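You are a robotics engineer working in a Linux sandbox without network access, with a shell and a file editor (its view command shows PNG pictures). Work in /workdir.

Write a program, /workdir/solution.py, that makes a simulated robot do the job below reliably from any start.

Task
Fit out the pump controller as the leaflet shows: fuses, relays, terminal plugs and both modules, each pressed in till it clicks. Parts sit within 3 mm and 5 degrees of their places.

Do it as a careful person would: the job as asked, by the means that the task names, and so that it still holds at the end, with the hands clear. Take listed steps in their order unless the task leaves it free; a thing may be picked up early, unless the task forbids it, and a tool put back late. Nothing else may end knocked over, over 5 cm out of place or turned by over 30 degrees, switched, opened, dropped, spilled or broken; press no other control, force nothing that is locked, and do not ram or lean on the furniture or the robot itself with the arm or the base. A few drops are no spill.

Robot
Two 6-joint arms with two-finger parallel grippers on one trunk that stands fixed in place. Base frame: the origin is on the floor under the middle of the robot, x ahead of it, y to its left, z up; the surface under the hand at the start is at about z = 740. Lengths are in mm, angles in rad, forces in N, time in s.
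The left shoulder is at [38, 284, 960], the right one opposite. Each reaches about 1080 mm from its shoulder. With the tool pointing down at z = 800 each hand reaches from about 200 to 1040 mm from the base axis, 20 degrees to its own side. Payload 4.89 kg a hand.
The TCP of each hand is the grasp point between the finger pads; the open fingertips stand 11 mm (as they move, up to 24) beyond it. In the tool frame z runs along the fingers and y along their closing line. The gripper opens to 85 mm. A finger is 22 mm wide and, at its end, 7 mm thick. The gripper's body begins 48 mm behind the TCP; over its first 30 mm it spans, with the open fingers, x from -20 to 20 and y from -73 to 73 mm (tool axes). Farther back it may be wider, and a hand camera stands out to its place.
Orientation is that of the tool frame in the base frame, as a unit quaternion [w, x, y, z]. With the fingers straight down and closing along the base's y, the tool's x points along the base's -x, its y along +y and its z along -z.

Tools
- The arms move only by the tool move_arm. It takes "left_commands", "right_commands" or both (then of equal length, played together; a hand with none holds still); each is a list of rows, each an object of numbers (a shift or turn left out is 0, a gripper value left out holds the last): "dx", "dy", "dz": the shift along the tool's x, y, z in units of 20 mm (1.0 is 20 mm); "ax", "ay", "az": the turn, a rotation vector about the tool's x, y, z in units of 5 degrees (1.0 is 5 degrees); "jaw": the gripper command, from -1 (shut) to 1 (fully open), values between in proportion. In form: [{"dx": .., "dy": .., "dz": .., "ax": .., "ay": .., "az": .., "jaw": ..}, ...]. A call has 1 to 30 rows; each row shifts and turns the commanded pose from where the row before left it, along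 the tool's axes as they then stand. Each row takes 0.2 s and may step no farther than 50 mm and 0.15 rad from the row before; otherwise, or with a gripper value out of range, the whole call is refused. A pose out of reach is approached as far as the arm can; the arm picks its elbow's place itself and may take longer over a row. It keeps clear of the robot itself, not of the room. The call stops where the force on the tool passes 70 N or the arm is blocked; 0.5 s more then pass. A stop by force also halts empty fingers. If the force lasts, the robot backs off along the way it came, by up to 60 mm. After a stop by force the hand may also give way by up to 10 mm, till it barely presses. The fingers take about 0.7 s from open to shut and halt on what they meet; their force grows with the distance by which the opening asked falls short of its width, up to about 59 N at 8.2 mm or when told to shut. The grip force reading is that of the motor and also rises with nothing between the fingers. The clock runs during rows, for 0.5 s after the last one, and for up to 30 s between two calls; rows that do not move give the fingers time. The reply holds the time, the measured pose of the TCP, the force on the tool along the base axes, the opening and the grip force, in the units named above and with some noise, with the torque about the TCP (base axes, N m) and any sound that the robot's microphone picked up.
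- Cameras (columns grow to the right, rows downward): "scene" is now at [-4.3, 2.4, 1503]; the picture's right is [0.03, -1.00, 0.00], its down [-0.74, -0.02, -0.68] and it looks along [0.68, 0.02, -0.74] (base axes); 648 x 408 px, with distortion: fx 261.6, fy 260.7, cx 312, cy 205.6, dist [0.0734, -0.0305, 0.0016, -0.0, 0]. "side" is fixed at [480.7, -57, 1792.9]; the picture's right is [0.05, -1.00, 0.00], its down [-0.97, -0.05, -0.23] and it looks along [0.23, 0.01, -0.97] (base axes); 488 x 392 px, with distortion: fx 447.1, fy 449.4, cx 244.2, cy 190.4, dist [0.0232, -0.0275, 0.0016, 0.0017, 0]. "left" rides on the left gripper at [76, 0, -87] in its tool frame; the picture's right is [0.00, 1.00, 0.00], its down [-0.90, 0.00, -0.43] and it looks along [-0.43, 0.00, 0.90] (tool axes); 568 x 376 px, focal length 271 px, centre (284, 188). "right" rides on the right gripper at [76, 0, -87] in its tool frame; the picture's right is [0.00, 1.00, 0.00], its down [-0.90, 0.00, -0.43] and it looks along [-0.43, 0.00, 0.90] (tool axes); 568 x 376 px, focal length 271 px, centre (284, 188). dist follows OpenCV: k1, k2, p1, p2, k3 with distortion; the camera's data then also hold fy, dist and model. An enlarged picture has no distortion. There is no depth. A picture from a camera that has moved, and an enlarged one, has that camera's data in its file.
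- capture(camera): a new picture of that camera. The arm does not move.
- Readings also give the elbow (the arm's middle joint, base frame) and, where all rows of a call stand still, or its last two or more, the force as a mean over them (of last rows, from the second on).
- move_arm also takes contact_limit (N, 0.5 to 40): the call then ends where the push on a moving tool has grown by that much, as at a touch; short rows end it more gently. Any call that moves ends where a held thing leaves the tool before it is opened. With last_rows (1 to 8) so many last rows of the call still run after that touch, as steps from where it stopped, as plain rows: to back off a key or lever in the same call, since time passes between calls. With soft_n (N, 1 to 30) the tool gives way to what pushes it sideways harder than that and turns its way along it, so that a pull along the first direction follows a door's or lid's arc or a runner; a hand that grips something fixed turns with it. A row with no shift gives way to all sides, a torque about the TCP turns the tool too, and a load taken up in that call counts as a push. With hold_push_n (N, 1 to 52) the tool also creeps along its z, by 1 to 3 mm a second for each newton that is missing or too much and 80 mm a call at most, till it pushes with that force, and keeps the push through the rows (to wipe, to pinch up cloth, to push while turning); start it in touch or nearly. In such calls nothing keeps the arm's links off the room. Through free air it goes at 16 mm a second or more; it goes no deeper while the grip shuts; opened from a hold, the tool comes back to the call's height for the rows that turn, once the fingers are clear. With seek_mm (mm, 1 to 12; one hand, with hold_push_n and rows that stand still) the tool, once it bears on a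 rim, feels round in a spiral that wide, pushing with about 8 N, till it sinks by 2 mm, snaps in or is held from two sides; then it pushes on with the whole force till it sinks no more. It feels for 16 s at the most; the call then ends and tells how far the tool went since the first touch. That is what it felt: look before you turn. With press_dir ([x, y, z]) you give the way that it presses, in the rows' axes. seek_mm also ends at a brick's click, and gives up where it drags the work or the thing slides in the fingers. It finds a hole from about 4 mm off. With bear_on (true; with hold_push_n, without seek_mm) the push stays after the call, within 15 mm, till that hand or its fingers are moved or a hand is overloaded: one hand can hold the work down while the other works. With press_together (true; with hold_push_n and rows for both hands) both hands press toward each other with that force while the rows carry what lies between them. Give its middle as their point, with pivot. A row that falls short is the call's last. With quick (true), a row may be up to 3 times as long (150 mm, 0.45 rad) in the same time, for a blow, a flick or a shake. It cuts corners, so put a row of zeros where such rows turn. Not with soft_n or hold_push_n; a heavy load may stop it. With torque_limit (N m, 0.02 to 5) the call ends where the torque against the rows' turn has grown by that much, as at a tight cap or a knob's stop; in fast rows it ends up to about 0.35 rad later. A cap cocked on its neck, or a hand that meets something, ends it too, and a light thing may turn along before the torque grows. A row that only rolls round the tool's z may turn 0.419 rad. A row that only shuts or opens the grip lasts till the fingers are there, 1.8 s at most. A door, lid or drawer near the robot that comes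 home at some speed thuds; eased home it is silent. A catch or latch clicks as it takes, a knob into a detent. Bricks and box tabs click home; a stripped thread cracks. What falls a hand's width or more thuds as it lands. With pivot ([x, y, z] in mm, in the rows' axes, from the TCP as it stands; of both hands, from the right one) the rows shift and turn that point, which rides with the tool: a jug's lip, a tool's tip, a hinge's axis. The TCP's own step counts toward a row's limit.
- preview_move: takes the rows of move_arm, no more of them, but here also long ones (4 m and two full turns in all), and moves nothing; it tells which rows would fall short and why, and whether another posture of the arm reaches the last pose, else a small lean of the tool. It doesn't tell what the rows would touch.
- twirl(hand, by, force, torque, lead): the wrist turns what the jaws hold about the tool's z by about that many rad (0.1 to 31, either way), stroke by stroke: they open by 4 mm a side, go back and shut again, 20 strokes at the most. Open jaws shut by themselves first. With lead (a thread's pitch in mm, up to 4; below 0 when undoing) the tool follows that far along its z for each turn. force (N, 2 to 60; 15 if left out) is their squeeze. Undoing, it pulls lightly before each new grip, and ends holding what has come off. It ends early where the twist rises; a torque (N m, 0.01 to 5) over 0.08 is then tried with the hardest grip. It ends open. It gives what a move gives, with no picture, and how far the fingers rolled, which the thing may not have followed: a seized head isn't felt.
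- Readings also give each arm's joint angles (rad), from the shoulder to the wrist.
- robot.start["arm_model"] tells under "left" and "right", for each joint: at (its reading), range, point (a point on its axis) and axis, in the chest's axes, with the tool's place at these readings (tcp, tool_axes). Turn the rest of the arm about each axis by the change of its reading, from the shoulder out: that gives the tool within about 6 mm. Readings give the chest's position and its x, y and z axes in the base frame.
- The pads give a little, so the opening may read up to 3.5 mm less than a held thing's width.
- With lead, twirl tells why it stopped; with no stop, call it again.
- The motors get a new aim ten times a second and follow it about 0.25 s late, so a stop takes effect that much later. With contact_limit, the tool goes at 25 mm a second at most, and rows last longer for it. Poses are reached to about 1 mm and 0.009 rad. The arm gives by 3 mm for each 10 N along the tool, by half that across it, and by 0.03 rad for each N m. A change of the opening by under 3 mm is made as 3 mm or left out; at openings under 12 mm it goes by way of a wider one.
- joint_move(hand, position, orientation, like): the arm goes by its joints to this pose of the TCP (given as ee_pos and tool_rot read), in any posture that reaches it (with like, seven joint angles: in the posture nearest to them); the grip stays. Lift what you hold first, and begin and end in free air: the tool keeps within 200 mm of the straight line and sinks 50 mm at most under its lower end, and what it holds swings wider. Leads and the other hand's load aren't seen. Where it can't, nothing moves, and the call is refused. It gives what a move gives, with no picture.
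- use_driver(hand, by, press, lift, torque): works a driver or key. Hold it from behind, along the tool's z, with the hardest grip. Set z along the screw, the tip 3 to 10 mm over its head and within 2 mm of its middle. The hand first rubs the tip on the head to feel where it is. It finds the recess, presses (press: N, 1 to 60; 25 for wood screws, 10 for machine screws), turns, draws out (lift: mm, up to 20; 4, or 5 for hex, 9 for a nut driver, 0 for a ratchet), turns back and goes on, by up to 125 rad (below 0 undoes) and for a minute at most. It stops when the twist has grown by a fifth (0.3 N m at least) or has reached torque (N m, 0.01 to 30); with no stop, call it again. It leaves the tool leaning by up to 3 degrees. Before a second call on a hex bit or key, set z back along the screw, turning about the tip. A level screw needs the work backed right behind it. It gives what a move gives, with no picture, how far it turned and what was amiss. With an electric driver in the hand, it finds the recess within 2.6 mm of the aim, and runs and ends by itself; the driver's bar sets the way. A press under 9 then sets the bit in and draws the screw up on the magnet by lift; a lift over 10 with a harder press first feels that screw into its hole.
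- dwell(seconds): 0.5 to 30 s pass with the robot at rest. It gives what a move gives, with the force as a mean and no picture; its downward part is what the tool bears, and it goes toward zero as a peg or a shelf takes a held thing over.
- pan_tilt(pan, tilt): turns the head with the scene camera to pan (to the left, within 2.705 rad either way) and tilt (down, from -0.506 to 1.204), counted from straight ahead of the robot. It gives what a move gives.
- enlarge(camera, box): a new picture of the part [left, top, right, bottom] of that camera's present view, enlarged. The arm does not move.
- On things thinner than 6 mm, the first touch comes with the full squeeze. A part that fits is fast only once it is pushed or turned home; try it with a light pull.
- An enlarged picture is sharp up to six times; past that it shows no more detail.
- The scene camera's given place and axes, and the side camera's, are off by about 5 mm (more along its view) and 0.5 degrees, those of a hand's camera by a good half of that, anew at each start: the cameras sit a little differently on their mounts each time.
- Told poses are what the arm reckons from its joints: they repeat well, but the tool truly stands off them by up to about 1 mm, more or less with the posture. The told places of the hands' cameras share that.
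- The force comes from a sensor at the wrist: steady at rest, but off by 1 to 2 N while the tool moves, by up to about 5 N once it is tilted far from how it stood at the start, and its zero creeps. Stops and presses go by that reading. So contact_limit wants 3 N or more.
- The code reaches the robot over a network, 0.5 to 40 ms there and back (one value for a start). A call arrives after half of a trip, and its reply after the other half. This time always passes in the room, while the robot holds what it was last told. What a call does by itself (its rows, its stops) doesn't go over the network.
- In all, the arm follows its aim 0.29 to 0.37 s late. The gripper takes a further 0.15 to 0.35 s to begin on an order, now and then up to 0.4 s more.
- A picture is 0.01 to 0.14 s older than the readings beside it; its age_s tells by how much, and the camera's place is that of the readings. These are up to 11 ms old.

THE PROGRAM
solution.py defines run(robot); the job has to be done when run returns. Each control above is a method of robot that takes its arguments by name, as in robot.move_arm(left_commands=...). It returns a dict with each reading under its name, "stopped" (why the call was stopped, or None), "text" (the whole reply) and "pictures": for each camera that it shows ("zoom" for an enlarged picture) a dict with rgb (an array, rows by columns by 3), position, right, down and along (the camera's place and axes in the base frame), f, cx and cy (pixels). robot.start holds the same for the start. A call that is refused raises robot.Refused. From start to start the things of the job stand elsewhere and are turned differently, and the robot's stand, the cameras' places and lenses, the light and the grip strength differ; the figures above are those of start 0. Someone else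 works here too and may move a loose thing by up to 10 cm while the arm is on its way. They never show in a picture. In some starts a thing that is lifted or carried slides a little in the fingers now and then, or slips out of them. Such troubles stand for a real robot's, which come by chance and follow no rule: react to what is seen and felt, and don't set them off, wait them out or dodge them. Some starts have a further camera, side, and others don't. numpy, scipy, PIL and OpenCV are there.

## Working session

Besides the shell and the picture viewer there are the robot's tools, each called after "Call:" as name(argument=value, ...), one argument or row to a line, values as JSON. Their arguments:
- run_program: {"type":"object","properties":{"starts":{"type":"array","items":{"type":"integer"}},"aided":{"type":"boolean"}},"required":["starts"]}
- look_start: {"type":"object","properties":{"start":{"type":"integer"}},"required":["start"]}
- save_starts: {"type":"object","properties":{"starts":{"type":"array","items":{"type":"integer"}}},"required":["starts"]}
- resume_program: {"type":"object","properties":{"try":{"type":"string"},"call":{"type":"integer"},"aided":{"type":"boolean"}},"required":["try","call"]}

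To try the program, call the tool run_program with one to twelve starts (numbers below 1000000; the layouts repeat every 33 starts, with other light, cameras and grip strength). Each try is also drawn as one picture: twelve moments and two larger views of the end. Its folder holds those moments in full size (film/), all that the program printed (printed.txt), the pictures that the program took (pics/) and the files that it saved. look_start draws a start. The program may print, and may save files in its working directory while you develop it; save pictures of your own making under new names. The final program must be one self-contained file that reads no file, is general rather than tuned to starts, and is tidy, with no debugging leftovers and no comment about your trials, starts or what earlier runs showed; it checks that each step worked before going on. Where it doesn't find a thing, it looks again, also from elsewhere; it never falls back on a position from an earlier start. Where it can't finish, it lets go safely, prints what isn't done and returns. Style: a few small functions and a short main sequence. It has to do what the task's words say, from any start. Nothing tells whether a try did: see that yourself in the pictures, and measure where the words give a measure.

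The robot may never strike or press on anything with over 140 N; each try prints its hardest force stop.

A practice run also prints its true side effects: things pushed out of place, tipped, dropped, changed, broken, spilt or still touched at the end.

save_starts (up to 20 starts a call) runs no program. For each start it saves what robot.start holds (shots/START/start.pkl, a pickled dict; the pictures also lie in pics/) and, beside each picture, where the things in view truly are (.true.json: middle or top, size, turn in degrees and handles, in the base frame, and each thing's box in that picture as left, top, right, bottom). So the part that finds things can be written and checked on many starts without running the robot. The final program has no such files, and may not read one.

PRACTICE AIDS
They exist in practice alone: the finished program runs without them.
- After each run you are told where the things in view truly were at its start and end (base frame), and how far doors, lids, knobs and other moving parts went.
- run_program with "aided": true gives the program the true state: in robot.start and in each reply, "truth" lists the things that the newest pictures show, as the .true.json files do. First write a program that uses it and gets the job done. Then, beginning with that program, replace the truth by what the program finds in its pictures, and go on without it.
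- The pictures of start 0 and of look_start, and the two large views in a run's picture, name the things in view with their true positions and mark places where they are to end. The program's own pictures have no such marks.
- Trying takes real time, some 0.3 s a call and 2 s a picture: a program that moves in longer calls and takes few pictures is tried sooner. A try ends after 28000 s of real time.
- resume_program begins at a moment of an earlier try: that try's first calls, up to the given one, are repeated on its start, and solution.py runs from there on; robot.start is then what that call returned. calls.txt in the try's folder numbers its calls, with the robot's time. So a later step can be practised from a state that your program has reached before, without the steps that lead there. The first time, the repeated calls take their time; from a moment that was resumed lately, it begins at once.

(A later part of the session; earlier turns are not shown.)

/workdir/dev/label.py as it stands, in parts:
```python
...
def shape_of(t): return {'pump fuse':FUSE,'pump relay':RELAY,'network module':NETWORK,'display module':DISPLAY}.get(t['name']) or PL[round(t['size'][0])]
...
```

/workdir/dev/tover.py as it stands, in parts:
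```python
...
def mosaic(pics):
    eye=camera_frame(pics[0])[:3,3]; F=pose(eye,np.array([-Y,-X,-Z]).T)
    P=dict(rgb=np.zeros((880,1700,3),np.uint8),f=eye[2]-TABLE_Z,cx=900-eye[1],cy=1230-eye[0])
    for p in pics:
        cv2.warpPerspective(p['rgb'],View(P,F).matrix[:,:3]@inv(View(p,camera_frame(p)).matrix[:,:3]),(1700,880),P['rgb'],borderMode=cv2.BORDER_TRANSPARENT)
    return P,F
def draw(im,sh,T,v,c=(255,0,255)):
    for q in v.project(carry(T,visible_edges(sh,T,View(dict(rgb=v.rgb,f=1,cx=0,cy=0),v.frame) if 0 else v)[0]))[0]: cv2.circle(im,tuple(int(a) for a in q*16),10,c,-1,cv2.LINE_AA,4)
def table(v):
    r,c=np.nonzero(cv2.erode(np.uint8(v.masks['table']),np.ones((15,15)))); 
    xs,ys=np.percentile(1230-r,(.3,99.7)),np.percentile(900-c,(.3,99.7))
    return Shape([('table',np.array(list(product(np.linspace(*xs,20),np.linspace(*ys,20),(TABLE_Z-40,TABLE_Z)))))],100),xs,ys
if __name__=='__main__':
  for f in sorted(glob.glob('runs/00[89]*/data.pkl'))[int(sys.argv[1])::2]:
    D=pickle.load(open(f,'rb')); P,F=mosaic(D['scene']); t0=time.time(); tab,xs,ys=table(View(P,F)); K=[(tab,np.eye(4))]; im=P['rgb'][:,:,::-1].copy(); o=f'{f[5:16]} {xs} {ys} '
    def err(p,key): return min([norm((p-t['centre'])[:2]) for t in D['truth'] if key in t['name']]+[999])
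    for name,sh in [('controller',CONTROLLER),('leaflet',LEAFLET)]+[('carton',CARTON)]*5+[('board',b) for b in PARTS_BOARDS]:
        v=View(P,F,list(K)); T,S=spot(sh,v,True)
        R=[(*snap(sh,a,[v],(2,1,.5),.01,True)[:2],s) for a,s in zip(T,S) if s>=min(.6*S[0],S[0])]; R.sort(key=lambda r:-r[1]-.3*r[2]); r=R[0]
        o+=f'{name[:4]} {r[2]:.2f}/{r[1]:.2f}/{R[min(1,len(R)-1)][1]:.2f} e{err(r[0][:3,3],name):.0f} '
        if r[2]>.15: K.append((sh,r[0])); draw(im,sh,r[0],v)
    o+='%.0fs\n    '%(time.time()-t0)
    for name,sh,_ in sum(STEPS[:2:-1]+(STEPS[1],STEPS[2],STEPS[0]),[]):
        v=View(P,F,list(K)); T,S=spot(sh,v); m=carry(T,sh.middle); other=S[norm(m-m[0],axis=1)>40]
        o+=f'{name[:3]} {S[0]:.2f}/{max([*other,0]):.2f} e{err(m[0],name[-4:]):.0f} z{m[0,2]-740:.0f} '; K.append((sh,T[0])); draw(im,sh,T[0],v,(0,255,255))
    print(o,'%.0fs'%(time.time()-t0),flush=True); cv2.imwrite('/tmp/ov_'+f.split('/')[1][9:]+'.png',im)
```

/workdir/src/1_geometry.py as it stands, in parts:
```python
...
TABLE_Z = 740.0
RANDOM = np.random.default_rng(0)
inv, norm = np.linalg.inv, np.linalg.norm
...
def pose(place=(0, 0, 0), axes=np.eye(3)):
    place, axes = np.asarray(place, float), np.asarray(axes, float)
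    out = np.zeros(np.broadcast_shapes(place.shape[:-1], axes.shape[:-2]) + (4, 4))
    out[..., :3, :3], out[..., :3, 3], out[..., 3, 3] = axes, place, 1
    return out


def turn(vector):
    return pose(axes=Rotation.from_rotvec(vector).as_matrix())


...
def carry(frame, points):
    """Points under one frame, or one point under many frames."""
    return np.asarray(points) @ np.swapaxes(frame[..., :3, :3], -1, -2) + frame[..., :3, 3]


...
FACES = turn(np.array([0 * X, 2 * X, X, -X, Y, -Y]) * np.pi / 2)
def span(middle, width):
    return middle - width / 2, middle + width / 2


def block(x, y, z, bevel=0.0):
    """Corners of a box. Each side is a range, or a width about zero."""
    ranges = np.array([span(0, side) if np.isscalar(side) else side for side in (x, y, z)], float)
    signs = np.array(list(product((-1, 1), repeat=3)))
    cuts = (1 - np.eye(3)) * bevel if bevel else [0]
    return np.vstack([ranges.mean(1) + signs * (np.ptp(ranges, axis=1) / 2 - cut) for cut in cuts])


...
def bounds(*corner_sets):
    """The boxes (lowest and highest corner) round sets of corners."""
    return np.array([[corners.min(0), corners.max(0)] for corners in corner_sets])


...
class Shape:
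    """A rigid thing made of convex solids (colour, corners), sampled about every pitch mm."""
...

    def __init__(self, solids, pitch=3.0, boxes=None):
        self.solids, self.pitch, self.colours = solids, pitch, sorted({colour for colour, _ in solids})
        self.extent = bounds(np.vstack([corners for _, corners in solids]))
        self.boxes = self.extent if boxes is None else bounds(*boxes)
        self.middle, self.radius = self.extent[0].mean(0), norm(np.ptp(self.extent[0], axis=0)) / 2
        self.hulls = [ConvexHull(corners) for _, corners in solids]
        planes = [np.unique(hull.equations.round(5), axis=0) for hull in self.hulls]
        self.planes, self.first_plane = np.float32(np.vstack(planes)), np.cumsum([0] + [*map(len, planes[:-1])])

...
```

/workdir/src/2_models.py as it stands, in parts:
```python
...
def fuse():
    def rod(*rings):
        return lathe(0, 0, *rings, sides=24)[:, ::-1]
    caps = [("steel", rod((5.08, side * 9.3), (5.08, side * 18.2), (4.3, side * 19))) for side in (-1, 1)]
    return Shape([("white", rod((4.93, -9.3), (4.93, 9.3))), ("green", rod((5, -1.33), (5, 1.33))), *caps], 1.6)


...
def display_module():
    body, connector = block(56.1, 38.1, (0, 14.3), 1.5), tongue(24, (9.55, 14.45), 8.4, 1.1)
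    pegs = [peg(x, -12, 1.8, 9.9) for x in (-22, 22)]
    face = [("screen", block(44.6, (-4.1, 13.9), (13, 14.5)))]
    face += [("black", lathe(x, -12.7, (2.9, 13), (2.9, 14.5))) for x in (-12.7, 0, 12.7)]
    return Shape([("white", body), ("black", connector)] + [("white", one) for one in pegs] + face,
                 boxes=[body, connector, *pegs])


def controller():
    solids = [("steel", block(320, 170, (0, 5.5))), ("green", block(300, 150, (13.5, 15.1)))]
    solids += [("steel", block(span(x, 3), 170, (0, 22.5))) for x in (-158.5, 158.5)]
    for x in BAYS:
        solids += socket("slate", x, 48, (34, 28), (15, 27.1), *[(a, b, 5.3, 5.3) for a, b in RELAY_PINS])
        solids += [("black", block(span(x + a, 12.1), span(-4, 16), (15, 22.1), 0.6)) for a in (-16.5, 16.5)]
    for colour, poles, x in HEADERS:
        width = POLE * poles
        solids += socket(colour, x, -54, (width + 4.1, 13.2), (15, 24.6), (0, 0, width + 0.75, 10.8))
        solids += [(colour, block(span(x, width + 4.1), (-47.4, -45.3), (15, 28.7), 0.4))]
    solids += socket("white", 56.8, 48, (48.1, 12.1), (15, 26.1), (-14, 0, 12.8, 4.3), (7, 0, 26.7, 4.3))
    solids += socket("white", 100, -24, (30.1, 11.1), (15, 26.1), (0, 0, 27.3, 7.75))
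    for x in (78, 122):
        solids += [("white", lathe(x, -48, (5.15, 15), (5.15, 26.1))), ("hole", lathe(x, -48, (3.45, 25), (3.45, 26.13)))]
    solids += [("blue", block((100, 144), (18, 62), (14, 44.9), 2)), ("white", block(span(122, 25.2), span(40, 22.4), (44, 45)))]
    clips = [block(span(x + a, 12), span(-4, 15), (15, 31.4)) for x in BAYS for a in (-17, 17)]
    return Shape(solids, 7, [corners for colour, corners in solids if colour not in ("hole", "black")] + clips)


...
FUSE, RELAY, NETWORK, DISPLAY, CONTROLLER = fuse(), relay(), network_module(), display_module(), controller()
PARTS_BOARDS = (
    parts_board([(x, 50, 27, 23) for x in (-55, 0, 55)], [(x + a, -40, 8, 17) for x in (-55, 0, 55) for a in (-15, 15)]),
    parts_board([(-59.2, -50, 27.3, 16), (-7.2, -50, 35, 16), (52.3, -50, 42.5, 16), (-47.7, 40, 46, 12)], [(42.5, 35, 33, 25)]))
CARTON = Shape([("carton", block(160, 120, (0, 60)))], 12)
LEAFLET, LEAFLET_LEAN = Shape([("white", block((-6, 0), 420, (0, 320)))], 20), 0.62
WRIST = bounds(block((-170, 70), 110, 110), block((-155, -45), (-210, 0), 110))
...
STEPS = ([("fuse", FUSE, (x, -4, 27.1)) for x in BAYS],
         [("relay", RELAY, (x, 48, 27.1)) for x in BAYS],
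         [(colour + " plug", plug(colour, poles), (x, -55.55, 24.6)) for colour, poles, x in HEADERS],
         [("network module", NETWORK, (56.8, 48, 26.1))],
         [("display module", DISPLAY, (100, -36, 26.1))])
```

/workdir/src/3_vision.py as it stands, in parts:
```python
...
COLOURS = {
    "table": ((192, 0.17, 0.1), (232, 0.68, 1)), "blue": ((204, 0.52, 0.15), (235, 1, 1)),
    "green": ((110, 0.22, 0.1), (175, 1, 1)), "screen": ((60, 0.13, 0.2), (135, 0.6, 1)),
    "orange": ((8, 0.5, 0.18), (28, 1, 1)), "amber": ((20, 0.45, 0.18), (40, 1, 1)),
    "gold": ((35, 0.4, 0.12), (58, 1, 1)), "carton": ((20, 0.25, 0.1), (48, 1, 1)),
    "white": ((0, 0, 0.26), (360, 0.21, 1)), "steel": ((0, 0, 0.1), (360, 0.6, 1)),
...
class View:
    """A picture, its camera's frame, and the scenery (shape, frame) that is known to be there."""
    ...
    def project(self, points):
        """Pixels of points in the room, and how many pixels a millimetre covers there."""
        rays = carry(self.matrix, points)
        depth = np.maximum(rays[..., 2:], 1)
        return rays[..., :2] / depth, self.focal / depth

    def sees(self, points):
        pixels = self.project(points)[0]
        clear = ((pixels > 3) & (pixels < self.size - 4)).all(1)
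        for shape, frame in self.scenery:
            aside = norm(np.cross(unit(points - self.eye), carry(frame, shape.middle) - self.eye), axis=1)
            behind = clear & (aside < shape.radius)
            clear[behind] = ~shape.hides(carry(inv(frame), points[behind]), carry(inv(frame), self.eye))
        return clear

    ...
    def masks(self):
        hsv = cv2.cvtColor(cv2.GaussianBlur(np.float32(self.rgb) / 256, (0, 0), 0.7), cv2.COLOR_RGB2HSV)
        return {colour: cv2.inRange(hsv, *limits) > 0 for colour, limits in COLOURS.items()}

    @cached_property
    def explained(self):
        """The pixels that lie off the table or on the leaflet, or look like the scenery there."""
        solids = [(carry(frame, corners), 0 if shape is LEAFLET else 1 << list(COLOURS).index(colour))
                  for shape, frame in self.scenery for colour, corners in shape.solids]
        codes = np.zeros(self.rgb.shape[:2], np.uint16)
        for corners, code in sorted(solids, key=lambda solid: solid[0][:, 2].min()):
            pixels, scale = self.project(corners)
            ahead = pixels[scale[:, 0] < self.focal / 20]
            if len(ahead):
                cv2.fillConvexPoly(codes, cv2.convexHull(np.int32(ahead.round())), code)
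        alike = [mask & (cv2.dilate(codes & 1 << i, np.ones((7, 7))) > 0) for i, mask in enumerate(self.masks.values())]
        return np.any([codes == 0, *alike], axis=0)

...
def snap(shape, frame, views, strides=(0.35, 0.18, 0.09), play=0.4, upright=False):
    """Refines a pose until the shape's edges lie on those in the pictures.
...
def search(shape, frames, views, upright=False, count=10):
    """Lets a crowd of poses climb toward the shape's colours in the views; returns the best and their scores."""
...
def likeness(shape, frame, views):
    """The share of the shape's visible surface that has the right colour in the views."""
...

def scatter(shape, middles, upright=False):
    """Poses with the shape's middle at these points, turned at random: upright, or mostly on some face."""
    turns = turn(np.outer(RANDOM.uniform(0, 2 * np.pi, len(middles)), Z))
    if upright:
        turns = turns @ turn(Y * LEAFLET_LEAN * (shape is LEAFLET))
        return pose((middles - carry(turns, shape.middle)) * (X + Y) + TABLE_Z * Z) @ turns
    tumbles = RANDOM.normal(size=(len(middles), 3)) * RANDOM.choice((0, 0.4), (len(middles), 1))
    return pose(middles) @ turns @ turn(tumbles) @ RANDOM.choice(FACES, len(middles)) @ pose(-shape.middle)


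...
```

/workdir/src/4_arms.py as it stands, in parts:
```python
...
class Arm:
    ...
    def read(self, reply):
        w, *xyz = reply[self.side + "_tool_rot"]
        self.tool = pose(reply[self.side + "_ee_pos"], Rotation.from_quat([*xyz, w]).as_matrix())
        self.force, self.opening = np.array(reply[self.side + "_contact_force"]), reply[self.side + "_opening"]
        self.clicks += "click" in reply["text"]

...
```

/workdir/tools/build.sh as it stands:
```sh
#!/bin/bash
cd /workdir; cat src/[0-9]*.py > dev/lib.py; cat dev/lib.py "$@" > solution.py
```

View /tmp/m.png

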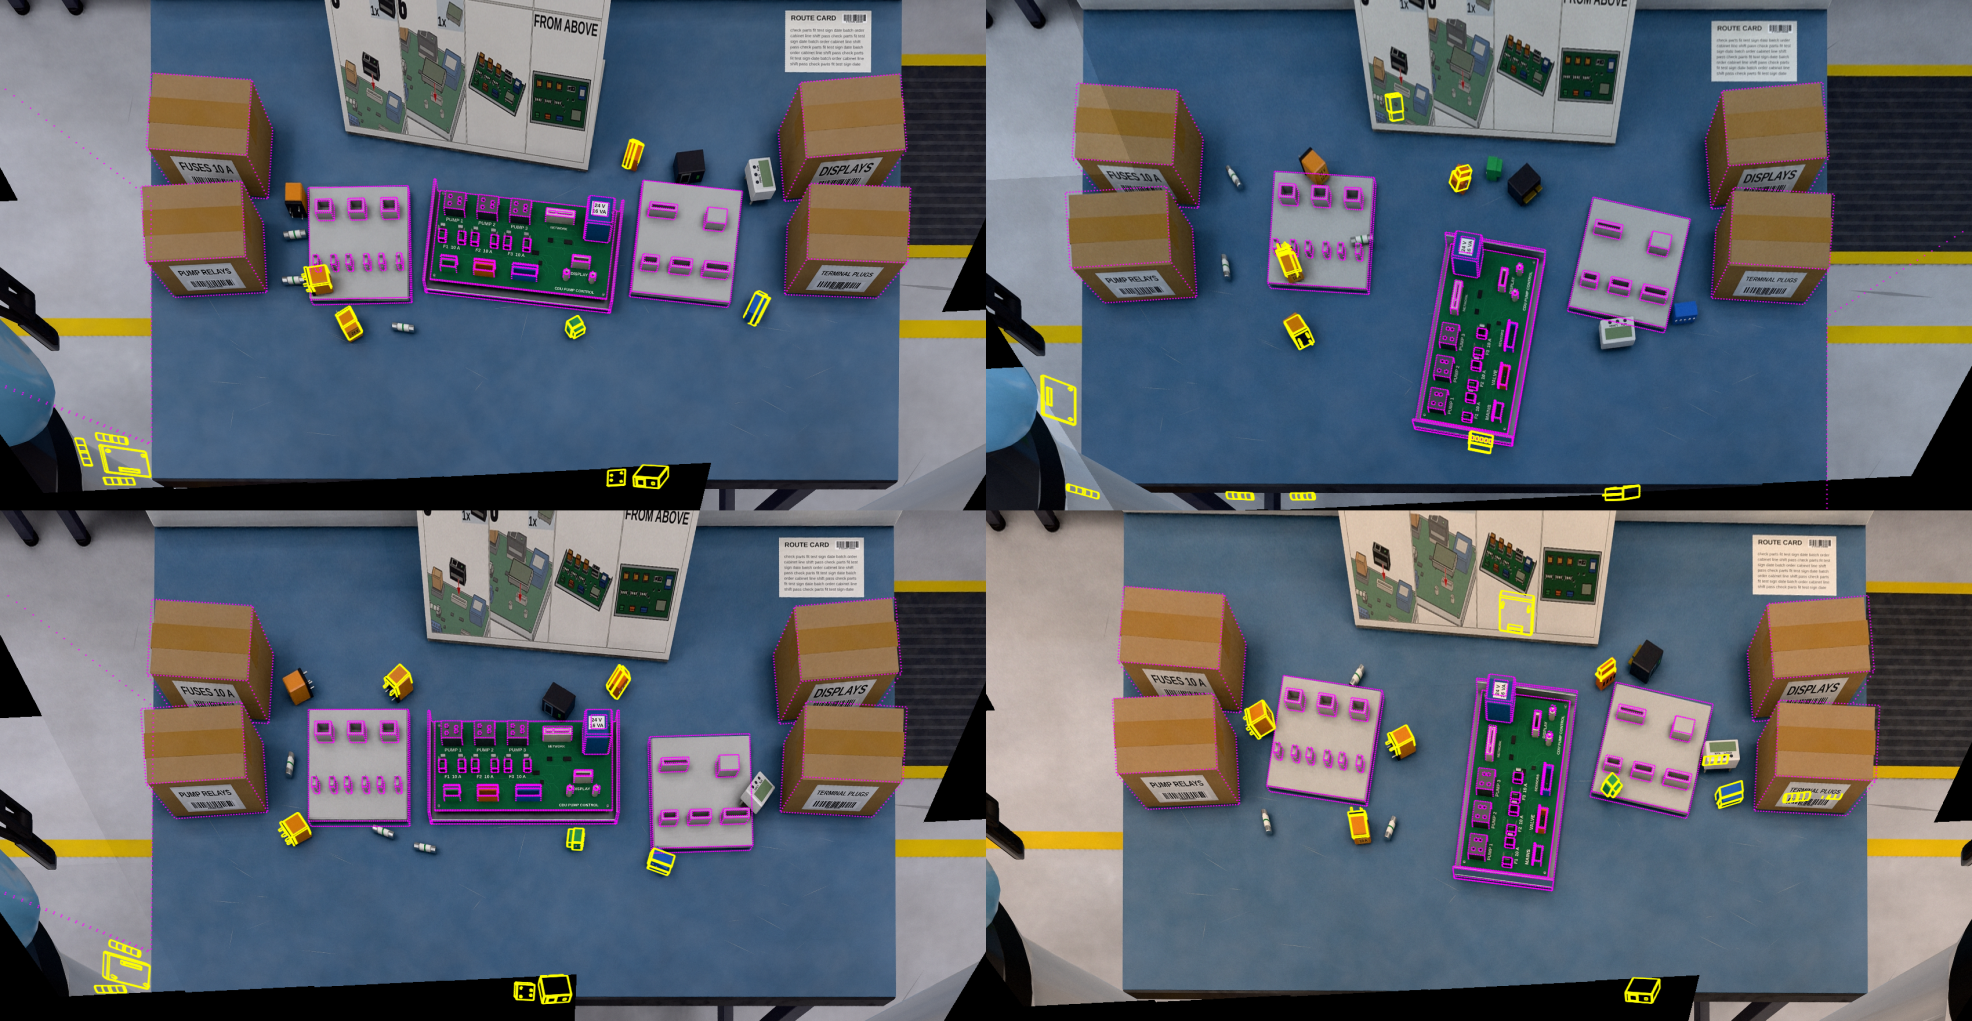

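```bash
cd /workdir && export OMP_NUM_THREADS=1 && python3 - <<'E'
s=open('src/3_vision.py').read()
s=s.replace('''        return {colour: cv2.inRange(hsv, *limits) > 0 for colour, limits in COLOURS.items()}
''','''        masks = {colour: cv2.inRange(hsv, *limits) > 0 for colour, limits in COLOURS.items()}
        return {**masks, "print": ~masks["table"]}
''')
s=s.replace('''that lie off the table or on the leaflet, or look''','''that lie off the table, or look''').replace('''0 if shape is LEAFLET else 1 << list(COLOURS).index(colour)''','''1 << list(self.masks).index(colour)''')
s=s.replace('''    def sees(self, points):''','''    def ground(self, rows, columns, height):
        """The points at that height over the table that these pixels show."""
        rays = np.c_[columns, rows, np.ones(len(rows))] @ inv(self.matrix[:, :3]).T
        return self.eye + rays * (TABLE_Z + height - self.eye[2]) / rays[:, 2:]

    def sees(self, points):''')
s=s[:s.index('def scatter')]+'''def spins(count):
    return turn(np.outer(RANDOM.uniform(0, 2 * np.pi, count), Z))


def find_fixture(shape, view):
    """The pose of a large thing that stands on the table, or None."""
    rows, columns = np.nonzero(view.masks[shape.telltale[0]] & ~view.explained)
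    if len(rows) < 1000:
        return None
    picks, turns = RANDOM.integers(len(rows), size=3000), spins(3000) @ turn(Y * LEAFLET_LEAN * (shape is LEAFLET))
    places = view.ground(rows[picks], columns[picks], 20) - carry(turns, shape.middle) * RANDOM.random((3000, 1))
    frames, scores = search(shape, pose(places * (X + Y) + TABLE_Z * Z) @ turns, [view], upright=True, count=16)
    fits = [(*snap(shape, frame, [view], (2, 1, 0.5), 0.01, upright=True)[:2], score)
            for frame, score in zip(frames, scores) if score > max(0.25, 0.5 * scores[0])]
    frame, support, _ = max(fits, key=lambda fit: fit[1] + 0.3 * fit[2], default=(None, 0, 0))
    return frame if support > 0.3 else None


def traces(shape, view, count=4):
    """Points where the view shows most of a part's telltale colours that nothing known accounts for."""
    mask = sum(view.masks[colour] * weight for colour, weight in zip(shape.telltale, (1, 0.4, 0.4))) * ~view.explained
    size = shape.radius * view.focal / (view.eye[2] - TABLE_Z)
    heat, peaks = cv2.GaussianBlur(cv2.erode(np.float32(mask), np.ones((2, 2))), (0, 0), size / 4), []
    while len(peaks) < count and heat.max() > 0.005:
        column, row = cv2.minMaxLoc(heat)[3]
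        cv2.circle(heat, (column, row), int(size), 0, -1)
        peaks.append(view.ground([row], [column], 0.5 * shape.radius)[0])
    return peaks


def find_part(shape, views, point):
    """The poses of a part near a point that the views bear out, each with its merit, the best first."""
    count = 2500
    tumbles = turn(RANDOM.normal(size=(count, 3)) * RANDOM.choice((0, 0.4), (count, 1))) @ RANDOM.choice(FACES, count)
    frames, scores = search(shape, pose(RANDOM.normal(point, 7, (count, 3))) @ spins(count) @ tumbles @ pose(-shape.middle), views)
    return rank(shape, frames[scores > max(0.01, 0.6 * scores[0])], views)


def rank(shape, frames, views):
    fits = [snap(shape, frame, views, (0.5, 0.25, 0.12))[:2] for frame in frames]
    return sorted([(frame, support * likeness(shape, frame, views) ** 2) for frame, support in fits], key=lambda fit: -fit[1])
'''
open('src/3_vision.py','w').write(s)
s=open('src/1_geometry.py').read()
s=s.replace("pitch=3.0, boxes=None):","pitch=3.0, boxes=None, telltale=None):").replace("        self.extent = bounds(","        self.telltale = telltale or [solids[0][0]]\n        self.extent = bounds(")
open('src/1_geometry.py','w').write(s)
s=open('src/2_models.py').read()
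s=s.replace('''Shape([("white", rod((4.93, -9.3), (4.93, 9.3))), ("green", rod((5, -1.33), (5, 1.33))), *caps]''','''Shape([("green", rod((5, -1.33), (5, 1.33))), ("white", rod((4.93, -9.3), (4.93, 9.3))), *caps]''')
s=s.replace("boxes=[body, connector, *pegs])",'boxes=[body, connector, *pegs], telltale=["screen", "white", "black"])')
s=s.replace('''[("steel", block(320, 170, (0, 5.5))), ("green", block(300, 150, (13.5, 15.1)))]''','''[("green", block(300, 150, (13.5, 15.1))), ("steel", block(320, 170, (0, 5.5)))]''')
s=s.replace('''Shape([("carton", block(160, 120, (0, 60)))], 12)''','''Shape([("carton", block(160, 120, (0, 60)))] + [("white", block(110, span(y, 1), (10, 50))) for y in (-60, 60)], 12)''')
s=s.replace('''Shape([("white", block((-6, 0), 420''','''Shape([("print", block((-6, 0), 420''')
open('src/2_models.py','w').write(s)
s=open('dev/tover.py').read()
s=s[:s.index('def table')]+'''def table(v):
    ys,xs=[o-np.flatnonzero(v.masks['table'].mean(a)>.3)[[-1,0]] for a,o in((0,900),(1,1230))]
    return Shape([('table',np.array(list(product(np.linspace(xs[0]+10,1100,20),np.linspace(*ys,20),(TABLE_Z-5,TABLE_Z)))))],100),xs,ys
if __name__=='__main__':
  for f in sorted(glob.glob('runs/00[89]*/data.pkl'))[int(sys.argv[1])::2]:
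    D=pickle.load(open(f,'rb')); E,L=pickle.load(open(f.replace('data','label'),'rb')); P,F=mosaic(D['scene']); t0=time.time(); tab,xs,ys=table(View(P,F)); K=[(tab,np.eye(4))]; im=P['rgb'][:,:,::-1].copy(); o=f'{f[9:16]} {xs} {ys} '
    for name,sh in [('controller',CONTROLLER)]+[('carton',CARTON)]*5+[('board',b) for b in PARTS_BOARDS]+[('leaflet',LEAFLET)]:
        v=View(P,F,list(K)); T=find_fixture(sh,v); o+=name[0] if T is not None else '-'
        if T is not None: K.append((sh,T)); draw(im,sh,T,View(P,F))
    t=[t for t in D['truth'] if 'controller' in t['name']][0]; C=pose([*t['centre'][:2],740])@turn(Z*np.radians(t['yaw']))@inv(K[1][1]); F=C@F; K=[(a,C@b) for a,b in K]
    pickle.dump([(i,b) for a,b in K[1:] for i,s in enumerate((CONTROLLER,CARTON,*PARTS_BOARDS,LEAFLET)) if a is s],open(f.replace('data','fix'),'wb'))
    o+=' %.0fs '%(time.time()-t0); L=[l for l in L if l[1]]
    for name,sh,_ in sum((STEPS[3],STEPS[1],STEPS[4],STEPS[2],STEPS[0]),[]):
        v=View(P,F,list(K)); tr=traces(sh,v)
        for k,p in enumerate(tr):
            hit=[l for l in L if shape_of(l[1]) is sh and norm(p-l[1]['centre'])<30]
            cv2.putText(im,name[0]+str(k),tuple(int(a) for a in v.project(p)[0]),0,.8,(0,255,255),2)
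            if hit: o+=f"{name[0]}{k}/{len(tr)}:{norm(p-hit[0][1]['centre']):.0f} "; K.append((sh,hit[0][2])); L=[l for l in L if l is not hit[0]]; break
        else: o+=f'MISS-{name} '
    im[~View(P,F,K).explained]=(0,0,255)
    print(o,flush=True); cv2.imwrite('/tmp/ov_'+f.split('/')[1][9:]+'.png',im)
'''
open('dev/tover.py','w').write(s)
E
tools/build.sh dev/collect.py; (python3 dev/tover.py 0 > /tmp/l0 2>&1 &  python3 dev/tover.py 1 > /tmp/l1 2>&1; wait); cat /tmp/l0 /tmp/l1;  python3 tools/mont.py /tmp/m.png 2 0.58 /tmp/ov_10.png /tmp/ov_12.png /tmp/ov_4.png /tmp/ov_9.png
```

```text
start1/ [ 415 1230] [-588  697] ccccc-bbl 10s n0/4:9 MISS-relay MISS-relay MISS-relay d0/4:14 g0/4:3 o0/4:7 b0/4:6 f3/4:7 MISS-fuse MISS-fuse 
start3/ [ 409 1230] [-510  792] ccccc-bb- 6s n0/4:8 MISS-relay MISS-relay MISS-relay MISS-display module g0/4:5 o0/4:5 b0/4:7 f0/3:6 f1/3:9 f1/3:7 
start10 [ 404 1226] [-650  639] ccccc-bbl 7s n0/4:10 r0/4:10 r0/4:11 r2/4:12 d0/4:13 g0/4:3 o0/4:3 b0/4:8 f0/4:8 f0/4:10 f2/4:10 
start12 [ 372 1216] [-799  735] ccccc-bbl 6s MISS-network module r0/4:8 r0/4:8 MISS-relay d0/4:9 g3/4:4 o0/4:6 b1/4:6 MISS-fuse MISS-fuse MISS-fuse 
start22 [ 406 1223] [-485  804] ccccc-bbl 6s n0/4:10 r2/4:9 MISS-relay MISS-relay d2/4:17 g0/4:7 o0/4:3 b0/4:8 f1/4:10 MISS-fuse MISS-fuse 
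start32 [ 394 1201] [-552  727] ccccc-bbl 7s n0/4:11 MISS-relay MISS-relay MISS-relay d0/4:6 g0/4:3 o0/4:3 b0/4:5 f2/4:7 f3/4:17 MISS-fuse 
start6/ [ 449 1230] [-596  700] ccccc-bb- 6s n0/4:3 r0/4:10 r0/4:9 MISS-relay d0/4:7 g0/4:2 o0/4:14 b0/4:5 MISS-fuse MISS-fuse MISS-fuse 
start8/ [ 401 1230] [-700  604] ccccc-bbl 7s n0/4:12 MISS-relay MISS-relay MISS-relay d0/4:15 g0/4:6 o0/4:7 b0/4:12 f2/4:7 f3/4:12 MISS-fuse 
start2/ [ 402 1210] [-637  643] ccccc-bb- 10s n0/4:10 r0/4:9 r0/4:16 r0/4:20 MISS-display module g0/4:4 o0/4:7 b0/4:9 MISS-fuse MISS-fuse MISS-fuse 
start5/ [ 389 1215] [-799  743] ccccc-bbl 6s n0/4:6 r0/4:10 r1/4:13 MISS-relay d0/4:7 g3/4:6 o0/4:11 b0/4:13 MISS-fuse MISS-fuse MISS-fuse 
start11 [ 396 1207] [-681  607] ccccc-bbl 7s n0/4:28 MISS-relay MISS-relay MISS-relay d0/4:7 g0/4:4 o0/4:7 b0/4:9 f0/4:6 f0/4:6 MISS-fuse 
start21 [ 406 1221] [-557  736] ccccc-bbl 6s n0/4:10 r0/4:8 r0/4:13 r2/4:6 MISS-display module g0/4:13 o0/4:6 b0/4:7 f0/4:6 f1/4:8 MISS-fuse 
start30 [ 393 1200] [-637  651] ccccc-bbl 6s n0/4:7 MISS-relay MISS-relay MISS-relay d0/4:12 g0/4:12 o0/4:8 b0/4:9 f1/4:7 f1/4:5 f2/4:7 
start4/ [ 399 1214] [-650  628] ccccc-bbl 6s n0/4:14 MISS-relay MISS-relay MISS-relay d0/4:19 g0/4:2 o0/4:7 b0/4:11 f2/4:23 f2/3:16 MISS-fuse 
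start7/ [ 391 1203] [-643  637] ccccc-bbl 7s n0/4:14 MISS-relay MISS-relay MISS-relay d0/4:8 g0/4:2 o0/4:5 b0/4:5 f1/4:6 f2/4:6 f3/4:9 
start9/ [ 403 1209] [-618  663] ccccc-bbl 7s n0/4:20 MISS-relay MISS-relay MISS-relay d0/4:9 g0/4:11 o0/4:2 b0/4:11 f0/3:5 f0/3:6 f2/3:6 
```

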